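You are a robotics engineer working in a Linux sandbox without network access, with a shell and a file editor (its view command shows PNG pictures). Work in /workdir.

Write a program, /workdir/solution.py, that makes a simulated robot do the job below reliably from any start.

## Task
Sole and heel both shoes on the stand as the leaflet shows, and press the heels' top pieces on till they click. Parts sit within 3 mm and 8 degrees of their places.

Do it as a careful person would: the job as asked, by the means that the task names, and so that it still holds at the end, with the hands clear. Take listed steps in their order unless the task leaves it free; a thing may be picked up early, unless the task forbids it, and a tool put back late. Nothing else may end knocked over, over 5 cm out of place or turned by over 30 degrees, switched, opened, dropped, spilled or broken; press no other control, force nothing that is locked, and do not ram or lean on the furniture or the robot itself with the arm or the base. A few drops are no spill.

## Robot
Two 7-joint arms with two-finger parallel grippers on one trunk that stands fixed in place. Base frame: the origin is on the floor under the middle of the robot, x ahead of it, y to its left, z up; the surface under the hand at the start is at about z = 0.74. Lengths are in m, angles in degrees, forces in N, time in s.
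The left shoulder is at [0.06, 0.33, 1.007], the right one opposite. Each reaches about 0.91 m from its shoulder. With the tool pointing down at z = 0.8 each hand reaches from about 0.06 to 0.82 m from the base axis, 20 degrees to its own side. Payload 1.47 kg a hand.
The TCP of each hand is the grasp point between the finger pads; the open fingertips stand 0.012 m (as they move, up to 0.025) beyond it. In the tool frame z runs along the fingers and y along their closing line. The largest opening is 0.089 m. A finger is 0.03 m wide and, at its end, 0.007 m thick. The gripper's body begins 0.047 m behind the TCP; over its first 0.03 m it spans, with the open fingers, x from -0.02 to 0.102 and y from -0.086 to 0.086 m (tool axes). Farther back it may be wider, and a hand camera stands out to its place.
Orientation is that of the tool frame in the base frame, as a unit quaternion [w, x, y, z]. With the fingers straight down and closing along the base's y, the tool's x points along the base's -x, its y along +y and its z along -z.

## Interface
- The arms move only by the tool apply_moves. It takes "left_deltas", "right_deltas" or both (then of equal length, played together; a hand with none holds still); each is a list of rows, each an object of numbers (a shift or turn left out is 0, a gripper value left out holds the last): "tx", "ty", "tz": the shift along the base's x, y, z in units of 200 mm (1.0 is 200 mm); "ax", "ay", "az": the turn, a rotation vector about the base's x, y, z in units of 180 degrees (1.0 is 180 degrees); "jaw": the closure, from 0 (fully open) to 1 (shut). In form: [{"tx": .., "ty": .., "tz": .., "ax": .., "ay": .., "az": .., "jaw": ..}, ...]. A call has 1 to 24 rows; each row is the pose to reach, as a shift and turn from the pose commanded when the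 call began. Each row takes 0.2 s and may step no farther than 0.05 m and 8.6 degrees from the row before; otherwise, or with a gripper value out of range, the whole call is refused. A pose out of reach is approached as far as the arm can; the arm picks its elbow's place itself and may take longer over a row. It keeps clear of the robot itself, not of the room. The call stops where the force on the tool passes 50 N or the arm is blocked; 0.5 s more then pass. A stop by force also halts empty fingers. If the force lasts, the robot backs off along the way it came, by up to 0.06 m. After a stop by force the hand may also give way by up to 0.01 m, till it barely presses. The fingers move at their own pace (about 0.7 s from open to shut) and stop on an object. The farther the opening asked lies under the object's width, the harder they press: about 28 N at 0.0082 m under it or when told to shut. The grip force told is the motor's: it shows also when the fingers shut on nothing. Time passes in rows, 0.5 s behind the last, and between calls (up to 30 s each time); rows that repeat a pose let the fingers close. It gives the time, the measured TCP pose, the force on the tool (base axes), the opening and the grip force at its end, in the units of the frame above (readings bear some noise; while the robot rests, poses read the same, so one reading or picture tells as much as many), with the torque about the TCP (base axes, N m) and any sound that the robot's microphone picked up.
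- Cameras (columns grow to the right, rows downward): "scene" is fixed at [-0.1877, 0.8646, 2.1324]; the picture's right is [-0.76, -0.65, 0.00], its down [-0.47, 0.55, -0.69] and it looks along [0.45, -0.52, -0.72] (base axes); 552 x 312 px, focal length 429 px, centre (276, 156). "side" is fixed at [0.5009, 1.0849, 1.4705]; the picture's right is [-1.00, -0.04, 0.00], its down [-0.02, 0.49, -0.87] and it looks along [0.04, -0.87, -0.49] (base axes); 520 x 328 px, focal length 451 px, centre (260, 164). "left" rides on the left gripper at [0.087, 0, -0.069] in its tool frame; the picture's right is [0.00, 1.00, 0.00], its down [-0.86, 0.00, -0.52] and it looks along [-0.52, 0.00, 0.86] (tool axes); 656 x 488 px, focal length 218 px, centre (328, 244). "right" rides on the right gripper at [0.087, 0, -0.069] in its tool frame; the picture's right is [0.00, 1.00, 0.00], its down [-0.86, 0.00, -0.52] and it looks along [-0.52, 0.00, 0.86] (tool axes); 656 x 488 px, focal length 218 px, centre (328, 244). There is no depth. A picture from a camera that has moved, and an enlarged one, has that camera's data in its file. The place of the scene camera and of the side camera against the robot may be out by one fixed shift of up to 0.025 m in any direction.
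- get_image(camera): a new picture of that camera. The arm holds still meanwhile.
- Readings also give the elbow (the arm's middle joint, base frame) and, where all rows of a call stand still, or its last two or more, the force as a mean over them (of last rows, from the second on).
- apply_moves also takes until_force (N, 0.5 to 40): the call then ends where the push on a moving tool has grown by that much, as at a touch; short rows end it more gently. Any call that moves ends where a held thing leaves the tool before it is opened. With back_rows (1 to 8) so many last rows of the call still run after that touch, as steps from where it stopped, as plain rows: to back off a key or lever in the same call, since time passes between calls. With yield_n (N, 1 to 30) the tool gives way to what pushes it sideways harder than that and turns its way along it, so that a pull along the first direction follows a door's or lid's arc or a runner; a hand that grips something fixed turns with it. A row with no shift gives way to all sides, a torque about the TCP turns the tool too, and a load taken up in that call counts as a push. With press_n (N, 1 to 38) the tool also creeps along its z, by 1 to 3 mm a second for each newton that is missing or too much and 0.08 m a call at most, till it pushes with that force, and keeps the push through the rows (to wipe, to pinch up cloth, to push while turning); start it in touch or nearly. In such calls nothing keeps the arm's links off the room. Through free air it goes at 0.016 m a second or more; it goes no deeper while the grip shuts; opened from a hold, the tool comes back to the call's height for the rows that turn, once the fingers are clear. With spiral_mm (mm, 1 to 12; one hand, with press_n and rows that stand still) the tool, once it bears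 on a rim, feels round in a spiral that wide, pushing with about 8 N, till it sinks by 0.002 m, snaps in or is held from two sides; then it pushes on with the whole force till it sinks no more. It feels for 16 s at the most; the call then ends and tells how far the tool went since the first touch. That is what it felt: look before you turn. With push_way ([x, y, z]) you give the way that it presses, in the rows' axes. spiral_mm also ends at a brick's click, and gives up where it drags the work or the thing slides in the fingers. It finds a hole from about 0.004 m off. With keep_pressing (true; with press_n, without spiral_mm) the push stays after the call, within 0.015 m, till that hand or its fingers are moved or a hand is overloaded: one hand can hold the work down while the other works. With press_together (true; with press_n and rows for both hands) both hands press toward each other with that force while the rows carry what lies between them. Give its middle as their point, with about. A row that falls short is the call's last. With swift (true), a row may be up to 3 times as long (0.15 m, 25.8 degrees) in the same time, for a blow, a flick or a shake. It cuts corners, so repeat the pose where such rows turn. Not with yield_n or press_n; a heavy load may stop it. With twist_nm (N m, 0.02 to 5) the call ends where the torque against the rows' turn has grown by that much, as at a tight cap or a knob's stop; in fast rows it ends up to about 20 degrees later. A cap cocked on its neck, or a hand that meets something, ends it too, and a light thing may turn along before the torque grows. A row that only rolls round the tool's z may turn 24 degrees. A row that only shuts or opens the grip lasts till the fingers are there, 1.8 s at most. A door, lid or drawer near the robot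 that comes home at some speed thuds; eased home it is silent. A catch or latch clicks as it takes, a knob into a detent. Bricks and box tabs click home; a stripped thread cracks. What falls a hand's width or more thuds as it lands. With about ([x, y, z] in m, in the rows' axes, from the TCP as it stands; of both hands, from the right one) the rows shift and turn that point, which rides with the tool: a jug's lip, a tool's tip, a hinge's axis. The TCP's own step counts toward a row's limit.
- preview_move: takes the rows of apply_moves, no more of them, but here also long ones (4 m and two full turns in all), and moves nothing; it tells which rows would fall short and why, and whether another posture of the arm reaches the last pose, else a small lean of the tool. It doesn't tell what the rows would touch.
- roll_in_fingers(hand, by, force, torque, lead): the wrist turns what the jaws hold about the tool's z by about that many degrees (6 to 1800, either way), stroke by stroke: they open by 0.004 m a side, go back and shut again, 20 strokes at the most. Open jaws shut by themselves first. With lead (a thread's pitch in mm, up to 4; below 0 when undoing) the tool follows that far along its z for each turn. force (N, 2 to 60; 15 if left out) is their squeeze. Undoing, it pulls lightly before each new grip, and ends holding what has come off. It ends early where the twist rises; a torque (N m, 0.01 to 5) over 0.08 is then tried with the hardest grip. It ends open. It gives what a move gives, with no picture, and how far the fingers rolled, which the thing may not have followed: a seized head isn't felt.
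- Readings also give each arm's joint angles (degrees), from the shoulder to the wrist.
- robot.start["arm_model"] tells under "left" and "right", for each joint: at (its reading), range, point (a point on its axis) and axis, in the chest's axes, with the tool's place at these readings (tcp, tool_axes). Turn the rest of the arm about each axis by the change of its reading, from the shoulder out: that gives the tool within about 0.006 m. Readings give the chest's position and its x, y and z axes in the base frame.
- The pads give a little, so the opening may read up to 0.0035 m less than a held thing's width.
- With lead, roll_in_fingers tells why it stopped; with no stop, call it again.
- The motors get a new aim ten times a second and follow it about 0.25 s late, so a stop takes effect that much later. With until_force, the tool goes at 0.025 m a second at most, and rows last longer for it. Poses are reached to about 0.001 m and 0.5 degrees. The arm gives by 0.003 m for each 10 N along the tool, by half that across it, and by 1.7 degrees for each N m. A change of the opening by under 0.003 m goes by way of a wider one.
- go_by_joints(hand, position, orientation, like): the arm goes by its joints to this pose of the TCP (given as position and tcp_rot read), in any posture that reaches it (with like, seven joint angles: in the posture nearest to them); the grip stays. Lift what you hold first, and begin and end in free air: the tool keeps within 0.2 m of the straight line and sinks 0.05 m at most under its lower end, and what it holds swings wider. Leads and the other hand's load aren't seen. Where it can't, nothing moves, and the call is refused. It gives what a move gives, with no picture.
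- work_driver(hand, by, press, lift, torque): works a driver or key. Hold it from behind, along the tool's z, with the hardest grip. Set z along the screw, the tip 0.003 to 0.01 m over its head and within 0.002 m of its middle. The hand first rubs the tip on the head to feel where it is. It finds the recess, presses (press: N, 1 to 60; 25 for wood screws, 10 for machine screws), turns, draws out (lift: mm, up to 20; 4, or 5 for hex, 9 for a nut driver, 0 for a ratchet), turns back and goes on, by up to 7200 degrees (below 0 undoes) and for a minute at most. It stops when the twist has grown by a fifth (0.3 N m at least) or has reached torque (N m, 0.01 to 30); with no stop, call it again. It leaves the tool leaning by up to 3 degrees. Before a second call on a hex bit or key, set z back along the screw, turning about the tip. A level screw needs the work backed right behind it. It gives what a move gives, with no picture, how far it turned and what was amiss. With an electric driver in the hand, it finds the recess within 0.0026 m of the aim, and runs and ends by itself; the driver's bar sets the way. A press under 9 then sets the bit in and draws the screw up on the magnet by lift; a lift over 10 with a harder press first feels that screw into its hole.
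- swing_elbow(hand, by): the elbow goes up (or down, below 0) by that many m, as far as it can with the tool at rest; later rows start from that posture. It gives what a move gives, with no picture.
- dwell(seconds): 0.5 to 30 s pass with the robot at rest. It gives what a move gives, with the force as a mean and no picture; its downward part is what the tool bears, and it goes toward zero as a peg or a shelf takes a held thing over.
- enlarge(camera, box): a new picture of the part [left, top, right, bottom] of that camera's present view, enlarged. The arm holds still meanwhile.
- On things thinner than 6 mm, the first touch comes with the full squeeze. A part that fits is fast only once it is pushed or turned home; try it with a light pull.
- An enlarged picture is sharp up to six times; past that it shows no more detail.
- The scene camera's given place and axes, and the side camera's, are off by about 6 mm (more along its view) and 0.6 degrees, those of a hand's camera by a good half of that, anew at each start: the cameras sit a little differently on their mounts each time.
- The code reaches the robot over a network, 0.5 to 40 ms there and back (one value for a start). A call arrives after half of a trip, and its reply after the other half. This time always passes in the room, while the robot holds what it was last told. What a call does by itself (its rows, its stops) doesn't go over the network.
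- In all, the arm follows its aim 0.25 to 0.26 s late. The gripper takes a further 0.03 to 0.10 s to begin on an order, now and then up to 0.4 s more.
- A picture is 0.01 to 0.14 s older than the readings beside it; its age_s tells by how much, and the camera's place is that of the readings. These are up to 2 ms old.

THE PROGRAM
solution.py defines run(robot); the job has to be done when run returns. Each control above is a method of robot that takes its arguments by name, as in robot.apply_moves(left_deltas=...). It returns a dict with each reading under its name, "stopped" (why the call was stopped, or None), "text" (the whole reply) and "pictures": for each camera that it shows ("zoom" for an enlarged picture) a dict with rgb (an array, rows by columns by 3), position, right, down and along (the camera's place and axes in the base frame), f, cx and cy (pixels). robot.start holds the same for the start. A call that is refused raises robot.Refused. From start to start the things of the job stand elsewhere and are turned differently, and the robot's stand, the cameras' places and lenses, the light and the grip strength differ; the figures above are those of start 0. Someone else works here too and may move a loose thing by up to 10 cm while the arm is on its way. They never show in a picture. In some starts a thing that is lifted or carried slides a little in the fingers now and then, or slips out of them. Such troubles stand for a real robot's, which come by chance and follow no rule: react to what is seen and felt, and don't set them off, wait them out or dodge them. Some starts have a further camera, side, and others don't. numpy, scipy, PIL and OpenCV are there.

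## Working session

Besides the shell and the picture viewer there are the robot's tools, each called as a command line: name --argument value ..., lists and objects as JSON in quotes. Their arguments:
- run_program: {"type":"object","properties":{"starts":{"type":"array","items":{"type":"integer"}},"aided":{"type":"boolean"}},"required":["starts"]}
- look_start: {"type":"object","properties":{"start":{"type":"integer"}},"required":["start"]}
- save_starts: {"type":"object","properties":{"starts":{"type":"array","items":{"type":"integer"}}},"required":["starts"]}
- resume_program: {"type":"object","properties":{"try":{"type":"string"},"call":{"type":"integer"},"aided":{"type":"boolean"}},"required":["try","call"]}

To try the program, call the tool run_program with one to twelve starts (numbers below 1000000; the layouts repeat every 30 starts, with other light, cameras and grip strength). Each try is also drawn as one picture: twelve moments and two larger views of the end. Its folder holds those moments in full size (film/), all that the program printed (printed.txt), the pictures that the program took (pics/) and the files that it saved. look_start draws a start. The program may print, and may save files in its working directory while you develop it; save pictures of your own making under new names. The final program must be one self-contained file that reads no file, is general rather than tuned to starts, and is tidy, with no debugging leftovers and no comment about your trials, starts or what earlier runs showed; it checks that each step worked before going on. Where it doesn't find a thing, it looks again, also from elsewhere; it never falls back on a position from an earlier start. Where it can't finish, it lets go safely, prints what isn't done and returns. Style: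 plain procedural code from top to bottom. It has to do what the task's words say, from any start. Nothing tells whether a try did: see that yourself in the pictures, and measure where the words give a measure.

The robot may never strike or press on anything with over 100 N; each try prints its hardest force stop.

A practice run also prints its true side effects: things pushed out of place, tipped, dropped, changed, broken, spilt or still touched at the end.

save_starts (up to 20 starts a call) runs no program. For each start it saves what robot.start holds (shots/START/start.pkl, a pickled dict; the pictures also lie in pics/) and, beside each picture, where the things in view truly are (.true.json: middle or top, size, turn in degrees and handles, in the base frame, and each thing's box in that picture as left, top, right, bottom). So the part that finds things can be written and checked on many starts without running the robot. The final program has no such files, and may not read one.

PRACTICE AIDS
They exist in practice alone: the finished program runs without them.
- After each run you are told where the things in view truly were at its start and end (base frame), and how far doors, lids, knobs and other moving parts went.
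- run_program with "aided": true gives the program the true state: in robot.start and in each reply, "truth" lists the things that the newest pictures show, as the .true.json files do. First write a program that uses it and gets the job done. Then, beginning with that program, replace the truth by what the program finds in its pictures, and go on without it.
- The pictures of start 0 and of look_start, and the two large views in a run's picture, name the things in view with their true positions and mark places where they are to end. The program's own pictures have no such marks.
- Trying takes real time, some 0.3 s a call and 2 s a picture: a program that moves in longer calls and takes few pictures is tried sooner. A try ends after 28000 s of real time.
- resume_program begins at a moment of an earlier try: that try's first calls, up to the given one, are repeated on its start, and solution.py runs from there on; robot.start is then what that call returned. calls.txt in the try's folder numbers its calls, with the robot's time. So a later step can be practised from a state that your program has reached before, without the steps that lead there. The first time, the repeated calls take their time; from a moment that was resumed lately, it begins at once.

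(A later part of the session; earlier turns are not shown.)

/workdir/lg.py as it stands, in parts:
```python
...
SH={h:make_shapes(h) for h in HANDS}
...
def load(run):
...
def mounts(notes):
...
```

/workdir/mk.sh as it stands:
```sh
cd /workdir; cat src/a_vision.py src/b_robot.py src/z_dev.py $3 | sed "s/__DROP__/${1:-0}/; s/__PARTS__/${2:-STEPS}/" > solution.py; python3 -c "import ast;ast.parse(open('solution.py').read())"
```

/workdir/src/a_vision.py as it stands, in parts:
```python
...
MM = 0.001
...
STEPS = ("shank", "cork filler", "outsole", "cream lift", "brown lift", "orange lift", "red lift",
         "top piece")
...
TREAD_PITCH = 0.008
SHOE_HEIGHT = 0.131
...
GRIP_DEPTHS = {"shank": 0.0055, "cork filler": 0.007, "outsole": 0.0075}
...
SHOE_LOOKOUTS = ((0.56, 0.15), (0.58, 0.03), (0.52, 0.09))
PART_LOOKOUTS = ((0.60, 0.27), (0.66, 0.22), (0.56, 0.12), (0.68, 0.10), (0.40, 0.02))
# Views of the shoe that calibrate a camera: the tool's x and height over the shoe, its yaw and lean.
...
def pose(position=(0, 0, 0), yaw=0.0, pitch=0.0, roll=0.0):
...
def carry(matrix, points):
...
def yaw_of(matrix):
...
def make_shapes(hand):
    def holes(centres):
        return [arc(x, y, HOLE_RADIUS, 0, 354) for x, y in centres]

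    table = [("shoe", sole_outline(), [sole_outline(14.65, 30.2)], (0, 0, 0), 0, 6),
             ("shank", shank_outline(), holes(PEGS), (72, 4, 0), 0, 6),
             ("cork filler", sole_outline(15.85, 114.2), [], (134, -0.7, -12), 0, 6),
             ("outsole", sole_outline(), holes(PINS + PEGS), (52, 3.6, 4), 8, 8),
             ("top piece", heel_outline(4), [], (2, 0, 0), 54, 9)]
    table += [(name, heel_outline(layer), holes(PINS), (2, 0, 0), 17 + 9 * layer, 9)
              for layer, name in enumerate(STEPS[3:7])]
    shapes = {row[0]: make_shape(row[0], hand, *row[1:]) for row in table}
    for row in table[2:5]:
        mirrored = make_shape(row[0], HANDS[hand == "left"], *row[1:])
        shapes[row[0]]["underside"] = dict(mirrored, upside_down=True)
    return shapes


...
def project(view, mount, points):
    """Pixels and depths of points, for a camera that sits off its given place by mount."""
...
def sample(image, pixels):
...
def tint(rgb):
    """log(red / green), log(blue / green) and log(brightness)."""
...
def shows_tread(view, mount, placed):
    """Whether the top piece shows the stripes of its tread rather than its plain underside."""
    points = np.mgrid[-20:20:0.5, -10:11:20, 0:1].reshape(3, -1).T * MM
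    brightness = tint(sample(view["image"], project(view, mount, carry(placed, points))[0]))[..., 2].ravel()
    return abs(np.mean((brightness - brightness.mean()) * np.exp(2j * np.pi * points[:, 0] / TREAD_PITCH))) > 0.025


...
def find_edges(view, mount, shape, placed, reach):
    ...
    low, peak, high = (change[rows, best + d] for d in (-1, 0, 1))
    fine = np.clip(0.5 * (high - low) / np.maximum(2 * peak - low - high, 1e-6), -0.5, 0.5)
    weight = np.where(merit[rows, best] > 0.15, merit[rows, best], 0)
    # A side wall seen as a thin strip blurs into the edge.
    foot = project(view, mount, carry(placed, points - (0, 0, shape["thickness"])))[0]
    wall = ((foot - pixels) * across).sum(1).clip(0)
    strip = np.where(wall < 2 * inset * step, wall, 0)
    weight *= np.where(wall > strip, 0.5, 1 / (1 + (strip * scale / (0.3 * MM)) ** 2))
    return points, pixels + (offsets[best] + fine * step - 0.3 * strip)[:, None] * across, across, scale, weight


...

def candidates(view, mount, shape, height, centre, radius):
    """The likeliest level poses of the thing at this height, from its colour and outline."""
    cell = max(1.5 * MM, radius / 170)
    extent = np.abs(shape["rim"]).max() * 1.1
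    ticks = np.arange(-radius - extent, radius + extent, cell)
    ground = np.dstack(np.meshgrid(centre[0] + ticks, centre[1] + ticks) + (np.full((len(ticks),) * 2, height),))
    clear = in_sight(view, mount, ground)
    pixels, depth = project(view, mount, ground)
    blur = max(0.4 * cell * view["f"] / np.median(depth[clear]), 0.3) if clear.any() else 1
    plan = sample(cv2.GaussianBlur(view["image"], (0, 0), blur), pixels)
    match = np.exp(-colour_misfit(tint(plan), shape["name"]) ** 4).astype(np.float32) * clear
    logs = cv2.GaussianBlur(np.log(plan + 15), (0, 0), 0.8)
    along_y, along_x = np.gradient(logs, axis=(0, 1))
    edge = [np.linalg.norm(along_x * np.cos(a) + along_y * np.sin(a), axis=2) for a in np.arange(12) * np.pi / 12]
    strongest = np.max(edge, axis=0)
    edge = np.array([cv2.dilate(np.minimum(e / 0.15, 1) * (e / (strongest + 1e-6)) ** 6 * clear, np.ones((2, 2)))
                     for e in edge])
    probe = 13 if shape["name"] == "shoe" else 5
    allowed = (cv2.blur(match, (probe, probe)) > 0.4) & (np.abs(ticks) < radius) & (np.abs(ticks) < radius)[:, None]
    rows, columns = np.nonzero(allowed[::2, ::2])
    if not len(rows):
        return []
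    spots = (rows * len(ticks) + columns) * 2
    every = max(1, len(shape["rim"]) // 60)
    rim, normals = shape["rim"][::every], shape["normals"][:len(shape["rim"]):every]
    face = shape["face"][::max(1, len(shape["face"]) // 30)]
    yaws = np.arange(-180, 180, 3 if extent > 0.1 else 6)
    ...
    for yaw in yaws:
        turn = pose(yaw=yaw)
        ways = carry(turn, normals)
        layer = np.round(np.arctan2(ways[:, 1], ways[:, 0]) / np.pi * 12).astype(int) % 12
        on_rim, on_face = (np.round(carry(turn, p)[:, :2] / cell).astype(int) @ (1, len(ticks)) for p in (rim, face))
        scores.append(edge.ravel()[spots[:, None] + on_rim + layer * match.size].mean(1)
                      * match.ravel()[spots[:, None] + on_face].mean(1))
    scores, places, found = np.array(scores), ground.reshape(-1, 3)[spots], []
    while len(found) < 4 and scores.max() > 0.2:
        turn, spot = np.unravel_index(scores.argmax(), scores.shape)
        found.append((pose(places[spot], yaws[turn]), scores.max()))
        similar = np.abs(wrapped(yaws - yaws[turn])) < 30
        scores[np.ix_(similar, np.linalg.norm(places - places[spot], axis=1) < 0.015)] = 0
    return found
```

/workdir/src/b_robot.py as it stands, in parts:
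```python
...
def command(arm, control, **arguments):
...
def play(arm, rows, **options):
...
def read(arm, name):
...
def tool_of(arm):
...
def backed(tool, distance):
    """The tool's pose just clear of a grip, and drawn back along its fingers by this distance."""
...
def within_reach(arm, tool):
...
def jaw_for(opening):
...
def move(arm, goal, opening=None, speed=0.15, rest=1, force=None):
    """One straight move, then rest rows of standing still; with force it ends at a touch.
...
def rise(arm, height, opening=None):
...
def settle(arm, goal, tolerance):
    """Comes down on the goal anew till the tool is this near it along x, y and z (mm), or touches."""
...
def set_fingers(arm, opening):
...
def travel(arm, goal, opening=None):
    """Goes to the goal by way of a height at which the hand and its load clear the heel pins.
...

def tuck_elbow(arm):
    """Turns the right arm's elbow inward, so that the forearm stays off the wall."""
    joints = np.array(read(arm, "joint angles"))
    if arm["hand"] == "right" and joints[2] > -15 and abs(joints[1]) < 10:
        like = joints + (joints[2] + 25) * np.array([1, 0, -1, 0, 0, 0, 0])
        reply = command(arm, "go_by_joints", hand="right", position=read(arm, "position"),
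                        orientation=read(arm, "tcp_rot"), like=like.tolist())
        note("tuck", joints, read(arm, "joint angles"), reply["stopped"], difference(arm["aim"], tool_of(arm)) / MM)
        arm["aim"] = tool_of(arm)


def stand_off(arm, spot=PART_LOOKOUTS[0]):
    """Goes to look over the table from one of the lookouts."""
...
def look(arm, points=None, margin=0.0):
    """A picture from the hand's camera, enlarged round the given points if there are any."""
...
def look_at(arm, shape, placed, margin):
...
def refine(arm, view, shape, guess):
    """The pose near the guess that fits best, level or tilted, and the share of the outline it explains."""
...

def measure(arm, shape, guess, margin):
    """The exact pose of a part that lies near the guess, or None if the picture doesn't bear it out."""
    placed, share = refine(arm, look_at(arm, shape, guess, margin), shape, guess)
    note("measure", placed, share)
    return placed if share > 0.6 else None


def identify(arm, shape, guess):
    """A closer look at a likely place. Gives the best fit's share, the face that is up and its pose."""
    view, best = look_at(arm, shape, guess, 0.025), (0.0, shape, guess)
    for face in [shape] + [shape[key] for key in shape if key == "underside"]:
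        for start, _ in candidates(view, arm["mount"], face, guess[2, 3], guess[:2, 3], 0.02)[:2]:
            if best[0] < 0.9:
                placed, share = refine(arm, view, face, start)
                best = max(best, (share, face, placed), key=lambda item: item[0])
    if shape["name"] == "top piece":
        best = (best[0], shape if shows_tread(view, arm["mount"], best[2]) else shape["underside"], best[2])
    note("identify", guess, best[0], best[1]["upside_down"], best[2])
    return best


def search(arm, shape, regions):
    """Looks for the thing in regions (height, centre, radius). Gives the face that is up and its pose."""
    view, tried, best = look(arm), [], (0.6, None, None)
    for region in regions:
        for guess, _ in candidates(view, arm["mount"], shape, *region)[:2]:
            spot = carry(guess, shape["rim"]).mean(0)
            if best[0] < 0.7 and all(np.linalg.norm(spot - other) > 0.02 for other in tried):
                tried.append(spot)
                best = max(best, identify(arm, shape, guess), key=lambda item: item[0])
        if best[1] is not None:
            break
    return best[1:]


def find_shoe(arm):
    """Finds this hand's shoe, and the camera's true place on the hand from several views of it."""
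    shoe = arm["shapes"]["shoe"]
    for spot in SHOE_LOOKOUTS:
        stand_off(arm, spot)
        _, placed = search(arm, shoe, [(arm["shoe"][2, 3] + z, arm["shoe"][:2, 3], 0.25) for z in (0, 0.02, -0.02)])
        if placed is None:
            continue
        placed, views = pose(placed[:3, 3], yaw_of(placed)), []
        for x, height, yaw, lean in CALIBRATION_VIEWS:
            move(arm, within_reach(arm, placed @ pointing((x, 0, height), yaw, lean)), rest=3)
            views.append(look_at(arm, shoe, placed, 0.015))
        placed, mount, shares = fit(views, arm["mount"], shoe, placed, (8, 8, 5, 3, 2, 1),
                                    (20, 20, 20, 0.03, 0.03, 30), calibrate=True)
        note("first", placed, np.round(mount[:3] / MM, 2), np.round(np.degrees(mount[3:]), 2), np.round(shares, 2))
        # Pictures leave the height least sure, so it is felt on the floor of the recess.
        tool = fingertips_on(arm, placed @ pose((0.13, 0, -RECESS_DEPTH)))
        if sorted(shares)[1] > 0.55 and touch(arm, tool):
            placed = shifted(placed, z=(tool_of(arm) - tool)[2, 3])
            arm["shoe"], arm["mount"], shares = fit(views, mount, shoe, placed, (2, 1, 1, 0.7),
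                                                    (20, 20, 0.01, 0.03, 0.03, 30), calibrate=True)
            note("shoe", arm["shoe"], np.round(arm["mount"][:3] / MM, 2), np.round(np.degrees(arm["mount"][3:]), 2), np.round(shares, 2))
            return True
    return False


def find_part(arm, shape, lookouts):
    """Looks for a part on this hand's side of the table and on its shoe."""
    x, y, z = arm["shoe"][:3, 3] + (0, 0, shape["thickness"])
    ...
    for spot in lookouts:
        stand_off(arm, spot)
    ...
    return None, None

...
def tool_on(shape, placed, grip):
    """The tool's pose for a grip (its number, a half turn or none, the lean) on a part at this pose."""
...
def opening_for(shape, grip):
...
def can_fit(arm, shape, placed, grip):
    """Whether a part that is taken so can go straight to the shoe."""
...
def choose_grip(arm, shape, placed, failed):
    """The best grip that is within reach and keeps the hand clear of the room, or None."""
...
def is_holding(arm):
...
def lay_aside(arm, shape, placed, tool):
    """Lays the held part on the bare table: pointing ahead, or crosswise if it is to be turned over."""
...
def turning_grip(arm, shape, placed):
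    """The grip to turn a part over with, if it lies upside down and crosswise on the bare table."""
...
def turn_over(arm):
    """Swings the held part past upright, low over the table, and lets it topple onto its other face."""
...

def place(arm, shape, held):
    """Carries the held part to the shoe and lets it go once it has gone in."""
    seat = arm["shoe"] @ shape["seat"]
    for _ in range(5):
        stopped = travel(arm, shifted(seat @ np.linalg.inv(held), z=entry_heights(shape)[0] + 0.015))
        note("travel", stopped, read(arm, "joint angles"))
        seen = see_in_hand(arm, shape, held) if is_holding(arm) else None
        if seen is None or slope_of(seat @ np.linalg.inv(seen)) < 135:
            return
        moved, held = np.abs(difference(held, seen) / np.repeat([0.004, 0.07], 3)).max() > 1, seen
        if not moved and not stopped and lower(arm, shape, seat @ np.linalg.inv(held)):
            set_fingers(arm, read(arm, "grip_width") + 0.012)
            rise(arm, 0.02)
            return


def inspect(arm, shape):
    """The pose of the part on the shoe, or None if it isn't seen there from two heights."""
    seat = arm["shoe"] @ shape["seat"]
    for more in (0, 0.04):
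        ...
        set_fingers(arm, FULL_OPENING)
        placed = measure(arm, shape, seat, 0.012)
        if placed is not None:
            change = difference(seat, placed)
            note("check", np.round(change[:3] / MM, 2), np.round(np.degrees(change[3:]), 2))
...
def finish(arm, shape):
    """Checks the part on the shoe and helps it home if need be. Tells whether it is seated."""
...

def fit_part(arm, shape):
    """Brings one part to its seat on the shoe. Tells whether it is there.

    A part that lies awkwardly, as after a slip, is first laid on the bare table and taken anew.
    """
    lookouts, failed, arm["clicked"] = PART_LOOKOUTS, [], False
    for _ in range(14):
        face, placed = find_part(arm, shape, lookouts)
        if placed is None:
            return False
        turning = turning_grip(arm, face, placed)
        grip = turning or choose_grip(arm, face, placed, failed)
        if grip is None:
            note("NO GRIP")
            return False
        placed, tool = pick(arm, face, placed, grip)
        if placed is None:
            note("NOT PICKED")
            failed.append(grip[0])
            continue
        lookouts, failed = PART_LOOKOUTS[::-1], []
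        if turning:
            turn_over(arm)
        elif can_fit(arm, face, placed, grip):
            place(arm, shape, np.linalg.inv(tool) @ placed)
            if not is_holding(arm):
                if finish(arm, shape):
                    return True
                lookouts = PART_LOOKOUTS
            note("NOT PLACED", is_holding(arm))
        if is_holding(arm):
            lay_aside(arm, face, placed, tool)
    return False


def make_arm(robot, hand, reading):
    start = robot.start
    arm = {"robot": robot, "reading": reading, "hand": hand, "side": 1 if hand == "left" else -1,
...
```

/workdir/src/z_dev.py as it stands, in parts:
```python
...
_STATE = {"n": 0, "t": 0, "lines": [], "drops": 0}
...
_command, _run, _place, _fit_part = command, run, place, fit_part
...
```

```bash
cd /workdir && cp src/a_vision.py src/a_vision_v3.py.bak && cp src/b_robot.py src/b_robot_v3.py.bak && sed -i 's/(offsets\[best\] + fine \* step - 0.3 \* strip)\[:, None\]/(offsets[best] + fine * step - 0.3 * strip.clip(0, 3))[:, None]/' src/a_vision.py && cat > t33.py <<'E'
import sys
from lg import *
exec(open('src/b_robot.py').read())
def note(*a): pass
def tread(view,mount,placed):
    points = np.mgrid[-20:20:0.5, -10:11:20, 0:1].reshape(3, -1).T * MM
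    b = tint(sample(view["image"], project(view, mount, carry(placed, points))[0]))[..., 2].ravel()
    return abs(np.mean((b - b.mean()) * np.exp(2j * np.pi * points[:, 0] / TREAD_PITCH)))
for d in sys.argv[1:]:
    views,notes,calls=load(d); M=mounts(notes)
    heads=[(n,it[1],it[2]) for n,it in notes if isinstance(it[0],str) and it[0]=='=====']
    C=[];T=[]
    for n,it in notes:
        if not(isinstance(it[0],str) and it[0] in('identify','measure')): continue
        _,hand,name=[x for x in heads if x[0]<n][-1]
        if name not in('cork filler','top piece'): continue
        if it[0]=='identify': guess,share,ud,placed=it[1:]
        else: placed,share=it[1:]; ud=False
        if placed is None or share<0.6: continue
        shape=SH[hand][name]; arm={'mount':M[hand][0]}
        if name=='top piece':
            if placed[2,3]<0.78 or placed[2,3]>0.915: T.append('%s%d:%.3f'%('i' if it[0]=='identify' else 's' if placed[2,3]>0.9 else 'h',n,tread(views[n],arm['mount'],placed)))
        elif placed[2,3]<0.78 and d.startswith('020'):
            C.append('%d:%.2f/%.2f'%(n,refine(arm,views[n],shape,placed)[1],refine(arm,views[n],shape['underside'],placed)[1]))
    print(d,' '.join(C)); print('   ',' '.join(T))
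E
python3 t33.py 020_start9 020_start2 019_start1 019_start2 019_start3 019_start5 019_start7 019_start8 019_start9 019_start10
```

```text
020_start9 56:1.00/0.66 59:1.00/0.68 61:1.00/0.74 76:1.00/0.66 79:1.00/0.80 81:0.99/0.77 117:0.61/1.00 122:0.66/1.00 124:0.72/1.00 139:1.00/0.47 141:1.00/0.67 143:1.00/0.71 164:0.98/0.56 167:0.99/0.55 169:1.00/0.64 184:1.00/0.71 187:1.00/0.71 216:1.00/0.59 220:1.00/0.61 222:1.00/0.76
    i247:0.062 h250:0.070 h252:0.068 i267:0.067 h270:0.141 h272:0.200 i397:0.064 h400:0.069 h402:0.077 i417:0.068 h420:0.113 h422:0.132 i475:0.024
020_start2 47:1.00/0.69 50:1.00/0.50 52:1.00/0.70 66:1.00/0.69 69:1.00/0.67 71:1.00/0.72 113:0.50/0.99 117:0.77/1.00 119:0.75/0.99 133:1.00/0.73 136:1.00/0.71 138:1.00/0.73 173:0.99/0.72 177:1.00/0.68 179:1.00/0.69 201:0.99/0.53 204:1.00/0.56 206:1.00/0.60 220:1.00/0.71 223:1.00/0.68 225:0.97/0.73 490:0.51/1.00 493:0.69/1.00 495:0.80/1.00
    i516:0.066 h519:0.070 h521:0.067 i534:0.065 i666:0.032
019_start1 
    h384:0.073 h386:0.073 s401:0.074 s409:0.073 h414:0.064 h416:0.081 s439:0.069 s447:0.071
019_start2 
    h386:0.068 h388:0.064 s398:0.012 h403:0.074 h405:0.075 h420:0.076 h422:0.075 h435:0.066 h437:0.066 h451:0.008 h456:0.069 h458:0.067 s473:0.073 s481:0.071
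019_start3 
    h441:0.069 h443:0.072 s454:0.008 h459:0.068 h461:0.073 s477:0.071 s485:0.072 h490:0.068 h492:0.078 s507:0.073 s515:0.073
019_start5 
    h416:0.069 h418:0.068 s428:0.016 h432:0.075 h434:0.079 s449:0.071 s457:0.070 h462:0.065 h464:0.068 s479:0.068 s487:0.067
019_start7 
    h384:0.069 h386:0.070 s401:0.069 s409:0.070 h414:0.069 h416:0.071 s431:0.069 s439:0.070
019_start8 
    h384:0.067 h386:0.073 s401:0.069 s409:0.070 h414:0.069 h416:0.080 s431:0.070 s439:0.069
019_start9 
    h390:0.072 h392:0.068 s411:0.069 s419:0.073 h424:0.068 h426:0.076 s441:0.071 s449:0.071
019_start10 
    h425:0.069 h427:0.065 s442:0.069 s450:0.069 h458:0.066 h460:0.076 s475:0.066 s483:0.068
```

```bash
cd /workdir && python3 - <<'E'
import re
a=open('src/a_vision.py').read()
a=a.replace('PART_LOOKOUTS = ((0.60, 0.27), (0.66, 0.22), (0.56, 0.12), (0.68, 0.10), (0.40, 0.02))',
            'PART_LOOKOUTS = ((0.60, 0.27), (0.66, 0.22), (0.68, 0.10), (0.56, 0.12), (0.55, 0.0))')
a=a.replace("TREAD_PITCH))) > 0.025","TREAD_PITCH))) > 0.035")
a=a.replace('''def candidates(view, mount, shape, height, centre, radius):
    """The likeliest level poses of the thing at this height, from its colour and outline."""
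    cell = max(1.5 * MM, radius / 170)
    extent = np.abs(shape["rim"]).max() * 1.1
    ticks = np.arange(-radius - extent, radius + extent, cell)
''','''def candidates(view, mount, shape, height, centre, half_x, half_y):
    """The two likeliest level poses of the thing at this height, from its colour and outline."""
    cell = max(1.5 * MM, half_x / 170)
    extent = np.abs(shape["rim"]).max() * 1.1
    ticks = np.arange(-half_x - extent, half_x + extent, cell)
''')
a=a.replace("(np.abs(ticks) < radius) & (np.abs(ticks) < radius)[:, None]","(np.abs(ticks) < half_x) & (np.abs(ticks) < half_y)[:, None]")
a=a.replace('''    while len(found) < 4 and scores.max() > 0.2:''','''    while len(found) < 2 and scores.max() > 0.25:''')
a=a.replace("found.append((pose(places[spot], yaws[turn]), scores.max()))","found.append(pose(places[spot], yaws[turn]))")
open('src/a_vision.py','w').write(a)

b=open('src/b_robot.py').read()
def sub(name,new,until=None):
    global b
    i=b.index('def %s('%name); j=b.index('\n\n\n',b.index('def %s('%(until or name)))
    b=b[:i]+new.strip('\n')+b[j:]
sub('tuck_elbow','''
def reset_elbow(arm):
    """Brings a strayed elbow back upright; the right one goes a little inward, away from the wall."""
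    twist, joints = -25 * (arm["hand"] == "right"), read(arm, "joint angles")
    if not -20 < joints[2] - twist < 12:
        x, y, _ = arm["aim"][:3, 3] - arm["shoulder"]
        inward = float(-arm["side"] * np.degrees(np.arctan2(y, x)))
        reply = command(arm, "go_by_joints", hand=arm["hand"], position=read(arm, "position"),
                        orientation=read(arm, "tcp_rot"), like=[inward - twist, 0, twist, 110, 0, 50, inward])
        note("tuck", joints, read(arm, "joint angles"), reply["stopped"])
        arm["aim"] = tool_of(arm)
''')
b=b.replace("    tuck_elbow(arm)","    reset_elbow(arm)")
sub('measure','''
def measure(arm, shape, guess, margin):
    """A close look at a thing that lies within the margin of the guess; a wide margin is searched.

    Gives a sighting: the share of the outline that was seen, the face that is up, and its pose.
    """
    view, best = look_at(arm, shape, guess, margin), (0.0, shape, guess)
    faces = [shape] + [shape["underside"]] * (shape["name"] in STEPS[1:3])
    for face in faces:
        area = (guess[2, 3], guess[:2, 3], 0.02, 0.02)
        for start in candidates(view, arm["mount"], face, *area) if margin > 0.02 else [guess]:
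            if best[0] < (0.9 if shape["name"] in STEPS[:2] + STEPS[3:] else 0.65):
                placed, share = refine(arm, view, face, start)
                best = max(best, (share, face, placed), key=share_of)
    if shape["name"] == "top piece" and not shows_tread(view, arm["mount"], best[2]):
        best = (best[0], shape["underside"], best[2])
    note("measure" if margin < 0.02 else "identify", best[2], best[0], "UNDERSIDE" * best[1]["upside_down"])
    return best


def share_of(sighting):
    return sighting[0]


def search(arm, shape, areas, enough, misled=()):
    """The best sighting of the thing in these areas. Those at places that misled before count less."""
    view, tried, best = look(arm), [], (0.0, shape, None)
    for area in areas:
        for guess in candidates(view, arm["mount"], shape, *area) if best[0] < enough else []:
            spot = carry(guess, shape["rim"]).mean(0)
            if best[0] < enough and all(np.linalg.norm(spot - other) > 0.02 for other in tried):
                tried.append(spot)
                share, face, placed = measure(arm, shape, guess, 0.025)
                share -= 0.15 * sum(np.linalg.norm((placed - other)[:2, 3]) < 0.02 for other in misled)
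                best = max(best, (share, face, placed), key=share_of)
    return best
''',until='search')
b=b.replace('''        _, placed = search(arm, shoe, [(arm["shoe"][2, 3] + z, arm["shoe"][:2, 3], 0.25) for z in (0, 0.02, -0.02)])
        if placed is None:
            continue''','''        areas = [(arm["shoe"][2, 3] + z, arm["shoe"][:2, 3], 0.25, 0.25) for z in (0, 0.02, -0.02)]
        share, _, placed = search(arm, shoe, areas, 0.5)
        if share < 0.5:
            continue''')
sub('find_part','''
def find_part(arm, shape, lookouts, misled):
    """Looks for a part on this hand's side of the table, then on its shoe. Gives the best sighting."""
    x, y, z = arm["shoe"][:3, 3] + (0, 0, shape["thickness"])
    table = [(z - SHOE_HEIGHT + rest, (x + 0.03, y + 0.25 * arm["side"]), 0.38, 0.35) for rest in (0.012, 0.0, 0.024)]
    shoe = [(z + rest, (x + 0.085, y), 0.13, 0.045) for rest in (0.005, 0.025, 0.045)]
    best = (0.0, shape, None)
    for areas, spot in [(table, spot) for spot in lookouts] + [(shoe, spot) for spot in SHOE_LOOKOUTS]:
        if best[0] < 0.72:
            stand_off(arm, spot)
            best = max(best, search(arm, shape, areas, 0.72, misled), key=share_of)
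    if shape["name"] == "shank" and best[0] and abs(yaw_of(best[2])) > 90:
        return best[0], shape, best[2] @ pose(yaw=180)
    return best
''')
sub('pick','''
def close_in(arm, shape, face, placed, grip):
    """Brings the open hand just over the part in two steps, looking each time. Gives the last sighting."""
    best = (0.0, face, placed)
    if not travel(arm, within_reach(arm, backed(tool_on(face, placed, grip), 0.068)), opening_for(face, grip)):
        best = measure(arm, shape, placed, 0.015)
    share, face, seen = best
    if share < 0.6 or np.linalg.norm((seen - placed)[:2, 3]) > 0.02:
        return 0.0, face, placed
    stopped = move(arm, backed(tool_on(face, seen, grip), 0.02), rest=3)
    share, _, nearer = measure(arm, shape, seen, 0.008)
    if stopped or share < 0.4 or np.linalg.norm((nearer - seen)[:2, 3]) > 0.005:
        move(arm, within_reach(arm, backed(tool_on(face, seen, grip), 0.068)))
        return 0.0, face, placed
    return (share, face, nearer) if share > 0.6 else best


def pick(arm, shape, placed, grip):
    """Takes up the part under the hand. Gives the tool's pose at the grip, or None if that failed."""
    width, goal = shape["grips"][grip[0]][1], tool_on(shape, placed, grip)
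    if not move(arm, backed(goal, 0), speed=0.025, force=4):
        settle(arm, goal, (2, 2, 0.8 if shape["name"] in STEPS[:2] else 1.2))
    # The fingertips may have landed on the table, a rail or a neighbour; it does if they overlap the part.
    if (tool_of(arm) - goal)[2, 3] < GRIP_DEPTHS.get(shape["name"], 0.009) - 0.002:
        play(arm, [{"jaw": jaw_for(gap)} for gap in (width - 0.002, 0, 0)])
    tool = tool_of(arm)
    note("grip", width, read(arm, "grip_width"), read(arm, "finger_force"), read(arm, "contact_force"), (tool - goal)[:3, 3] / MM, read(arm, "joint angles"))
    gripped = abs(read(arm, "grip_width") - width) < (0.0015 if can_fit(arm, shape, placed, grip) else 0.005)
    if not gripped:
        set_fingers(arm, opening_for(shape, grip))
    rise(arm, 0.012)
    move(arm, within_reach(arm, backed(tool, 0.068)), rest=0)
    return tool if gripped else None
''')
b=b.replace('''        placed = measure(arm, shape, seat, 0.012)
        if placed is not None:
''','''        share, face, placed = measure(arm, shape, seat, 0.012)
        if share > 0.6 and face is shape:
''')
sub('fit_part','''
def fit_part(arm, shape):
    """Brings one part to its seat on the shoe. Tells whether it is there.

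    A part that lies awkwardly, as after a slip, is first laid on the bare table and taken anew.
    """
    lookouts, misled, failed, arm["clicked"] = PART_LOOKOUTS, [], [], False
    for _ in range(14):
        share, face, placed = find_part(arm, shape, lookouts, misled)
        if share < 0.45:
            return False
        turning = turning_grip(arm, face, placed)
        grip = turning or choose_grip(arm, face, placed, failed)
        share, face, placed = close_in(arm, shape, face, placed, grip) if grip else (0, face, placed)
        if not share:
            note("MISLED", grip)
            misled.append(placed)
            continue
        tool = pick(arm, face, placed, grip)
        if tool is None:
            note("NOT PICKED")
            failed.append(grip[0])
            continue
        lookouts, misled, failed = PART_LOOKOUTS[::-1], [], []
        if turning and face["upside_down"]:
            turn_over(arm)
        elif can_fit(arm, face, placed, grip):
            place(arm, shape, np.linalg.inv(tool) @ placed)
            if not is_holding(arm):
                if finish(arm, shape):
                    return True
                lookouts = PART_LOOKOUTS
            note("NOT PLACED", is_holding(arm))
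        if is_holding(arm):
            lay_aside(arm, face, placed, tool)
    return False
''')
open('src/b_robot.py','w').write(b)
open('src/x_flip.py','w').write('''

def place(arm, shape, held):
    if _STATE["drops"]:
        return _place(arm, shape, held)
    _STATE["drops"] += 1
    fake = dict(shape, upside_down=True)
    tool = tool_of(arm)
    lay_aside(arm, fake, tool @ held, tool)
    share, face, placed = find_part(arm, shape, PART_LOOKOUTS[::-1], [])
    grip = turning_grip(arm, fake, placed)
    note("TEST FLIP", grip)
    if grip:
        share, face, placed = close_in(arm, shape, face, placed, grip)
        if share and pick(arm, shape, placed, grip) is not None:
            turn_over(arm)
    note("TEST FLIP END")
    stand_off(arm, PART_LOOKOUTS[-1])
''')
E
grep -n "identify\|measure(" src/b_robot.py
```

```text
249:def measure(arm, shape, guess, margin):
264:    note("measure" if margin < 0.02 else "identify", best[2], best[0], "UNDERSIDE" * best[1]["upside_down"])
280:                share, face, placed = measure(arm, shape, guess, 0.025)
382:        best = measure(arm, shape, placed, 0.015)
387:    share, _, nearer = measure(arm, shape, seen, 0.008)
521:        share, face, placed = measure(arm, shape, seat, 0.012)
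```

```bash
cd /workdir && python3 - <<'E'
a=open('src/a_vision.py').read()
a=a.replace('''    for row in table[2:5]:
        mirrored''','''    for row in (table[2], table[4]):
        mirrored''')
open('src/a_vision.py','w').write(a)
b=open('src/b_robot.py').read()
b=b.replace('''    faces = [shape] + [shape["underside"]] * (shape["name"] in STEPS[1:3])
    for face in faces:
''','''    for face in (shape, shape["underside"]) if shape["name"] == "cork filler" else (shape,):
''')
b=b.replace('''best[0] < (0.9 if shape["name"] in STEPS[:2] + STEPS[3:] else 0.65):''','''best[0] < (0.65 if shape["name"] in ("shoe", "outsole") else 0.9):''')
open('src/b_robot.py','w').write(b)
x=open('src/x_flip.py').read()
x=x.replace('''def place(arm, shape, held):
    if _STATE["drops"]:
        return _place(arm, shape, held)
''','''_dropping = place


def place(arm, shape, held):
    if _STATE["drops"] or "underside" not in shape or _STATE["rng"].random() > 0.35:
        return _dropping(arm, shape, held)
''')
open('src/x_flip.py','w').write(x)
E
sh mk.sh 0.25 STEPS src/x_flip.py; python3 -m pyflakes solution.py 2>/dev/null | head
```

```text
(no output)
```

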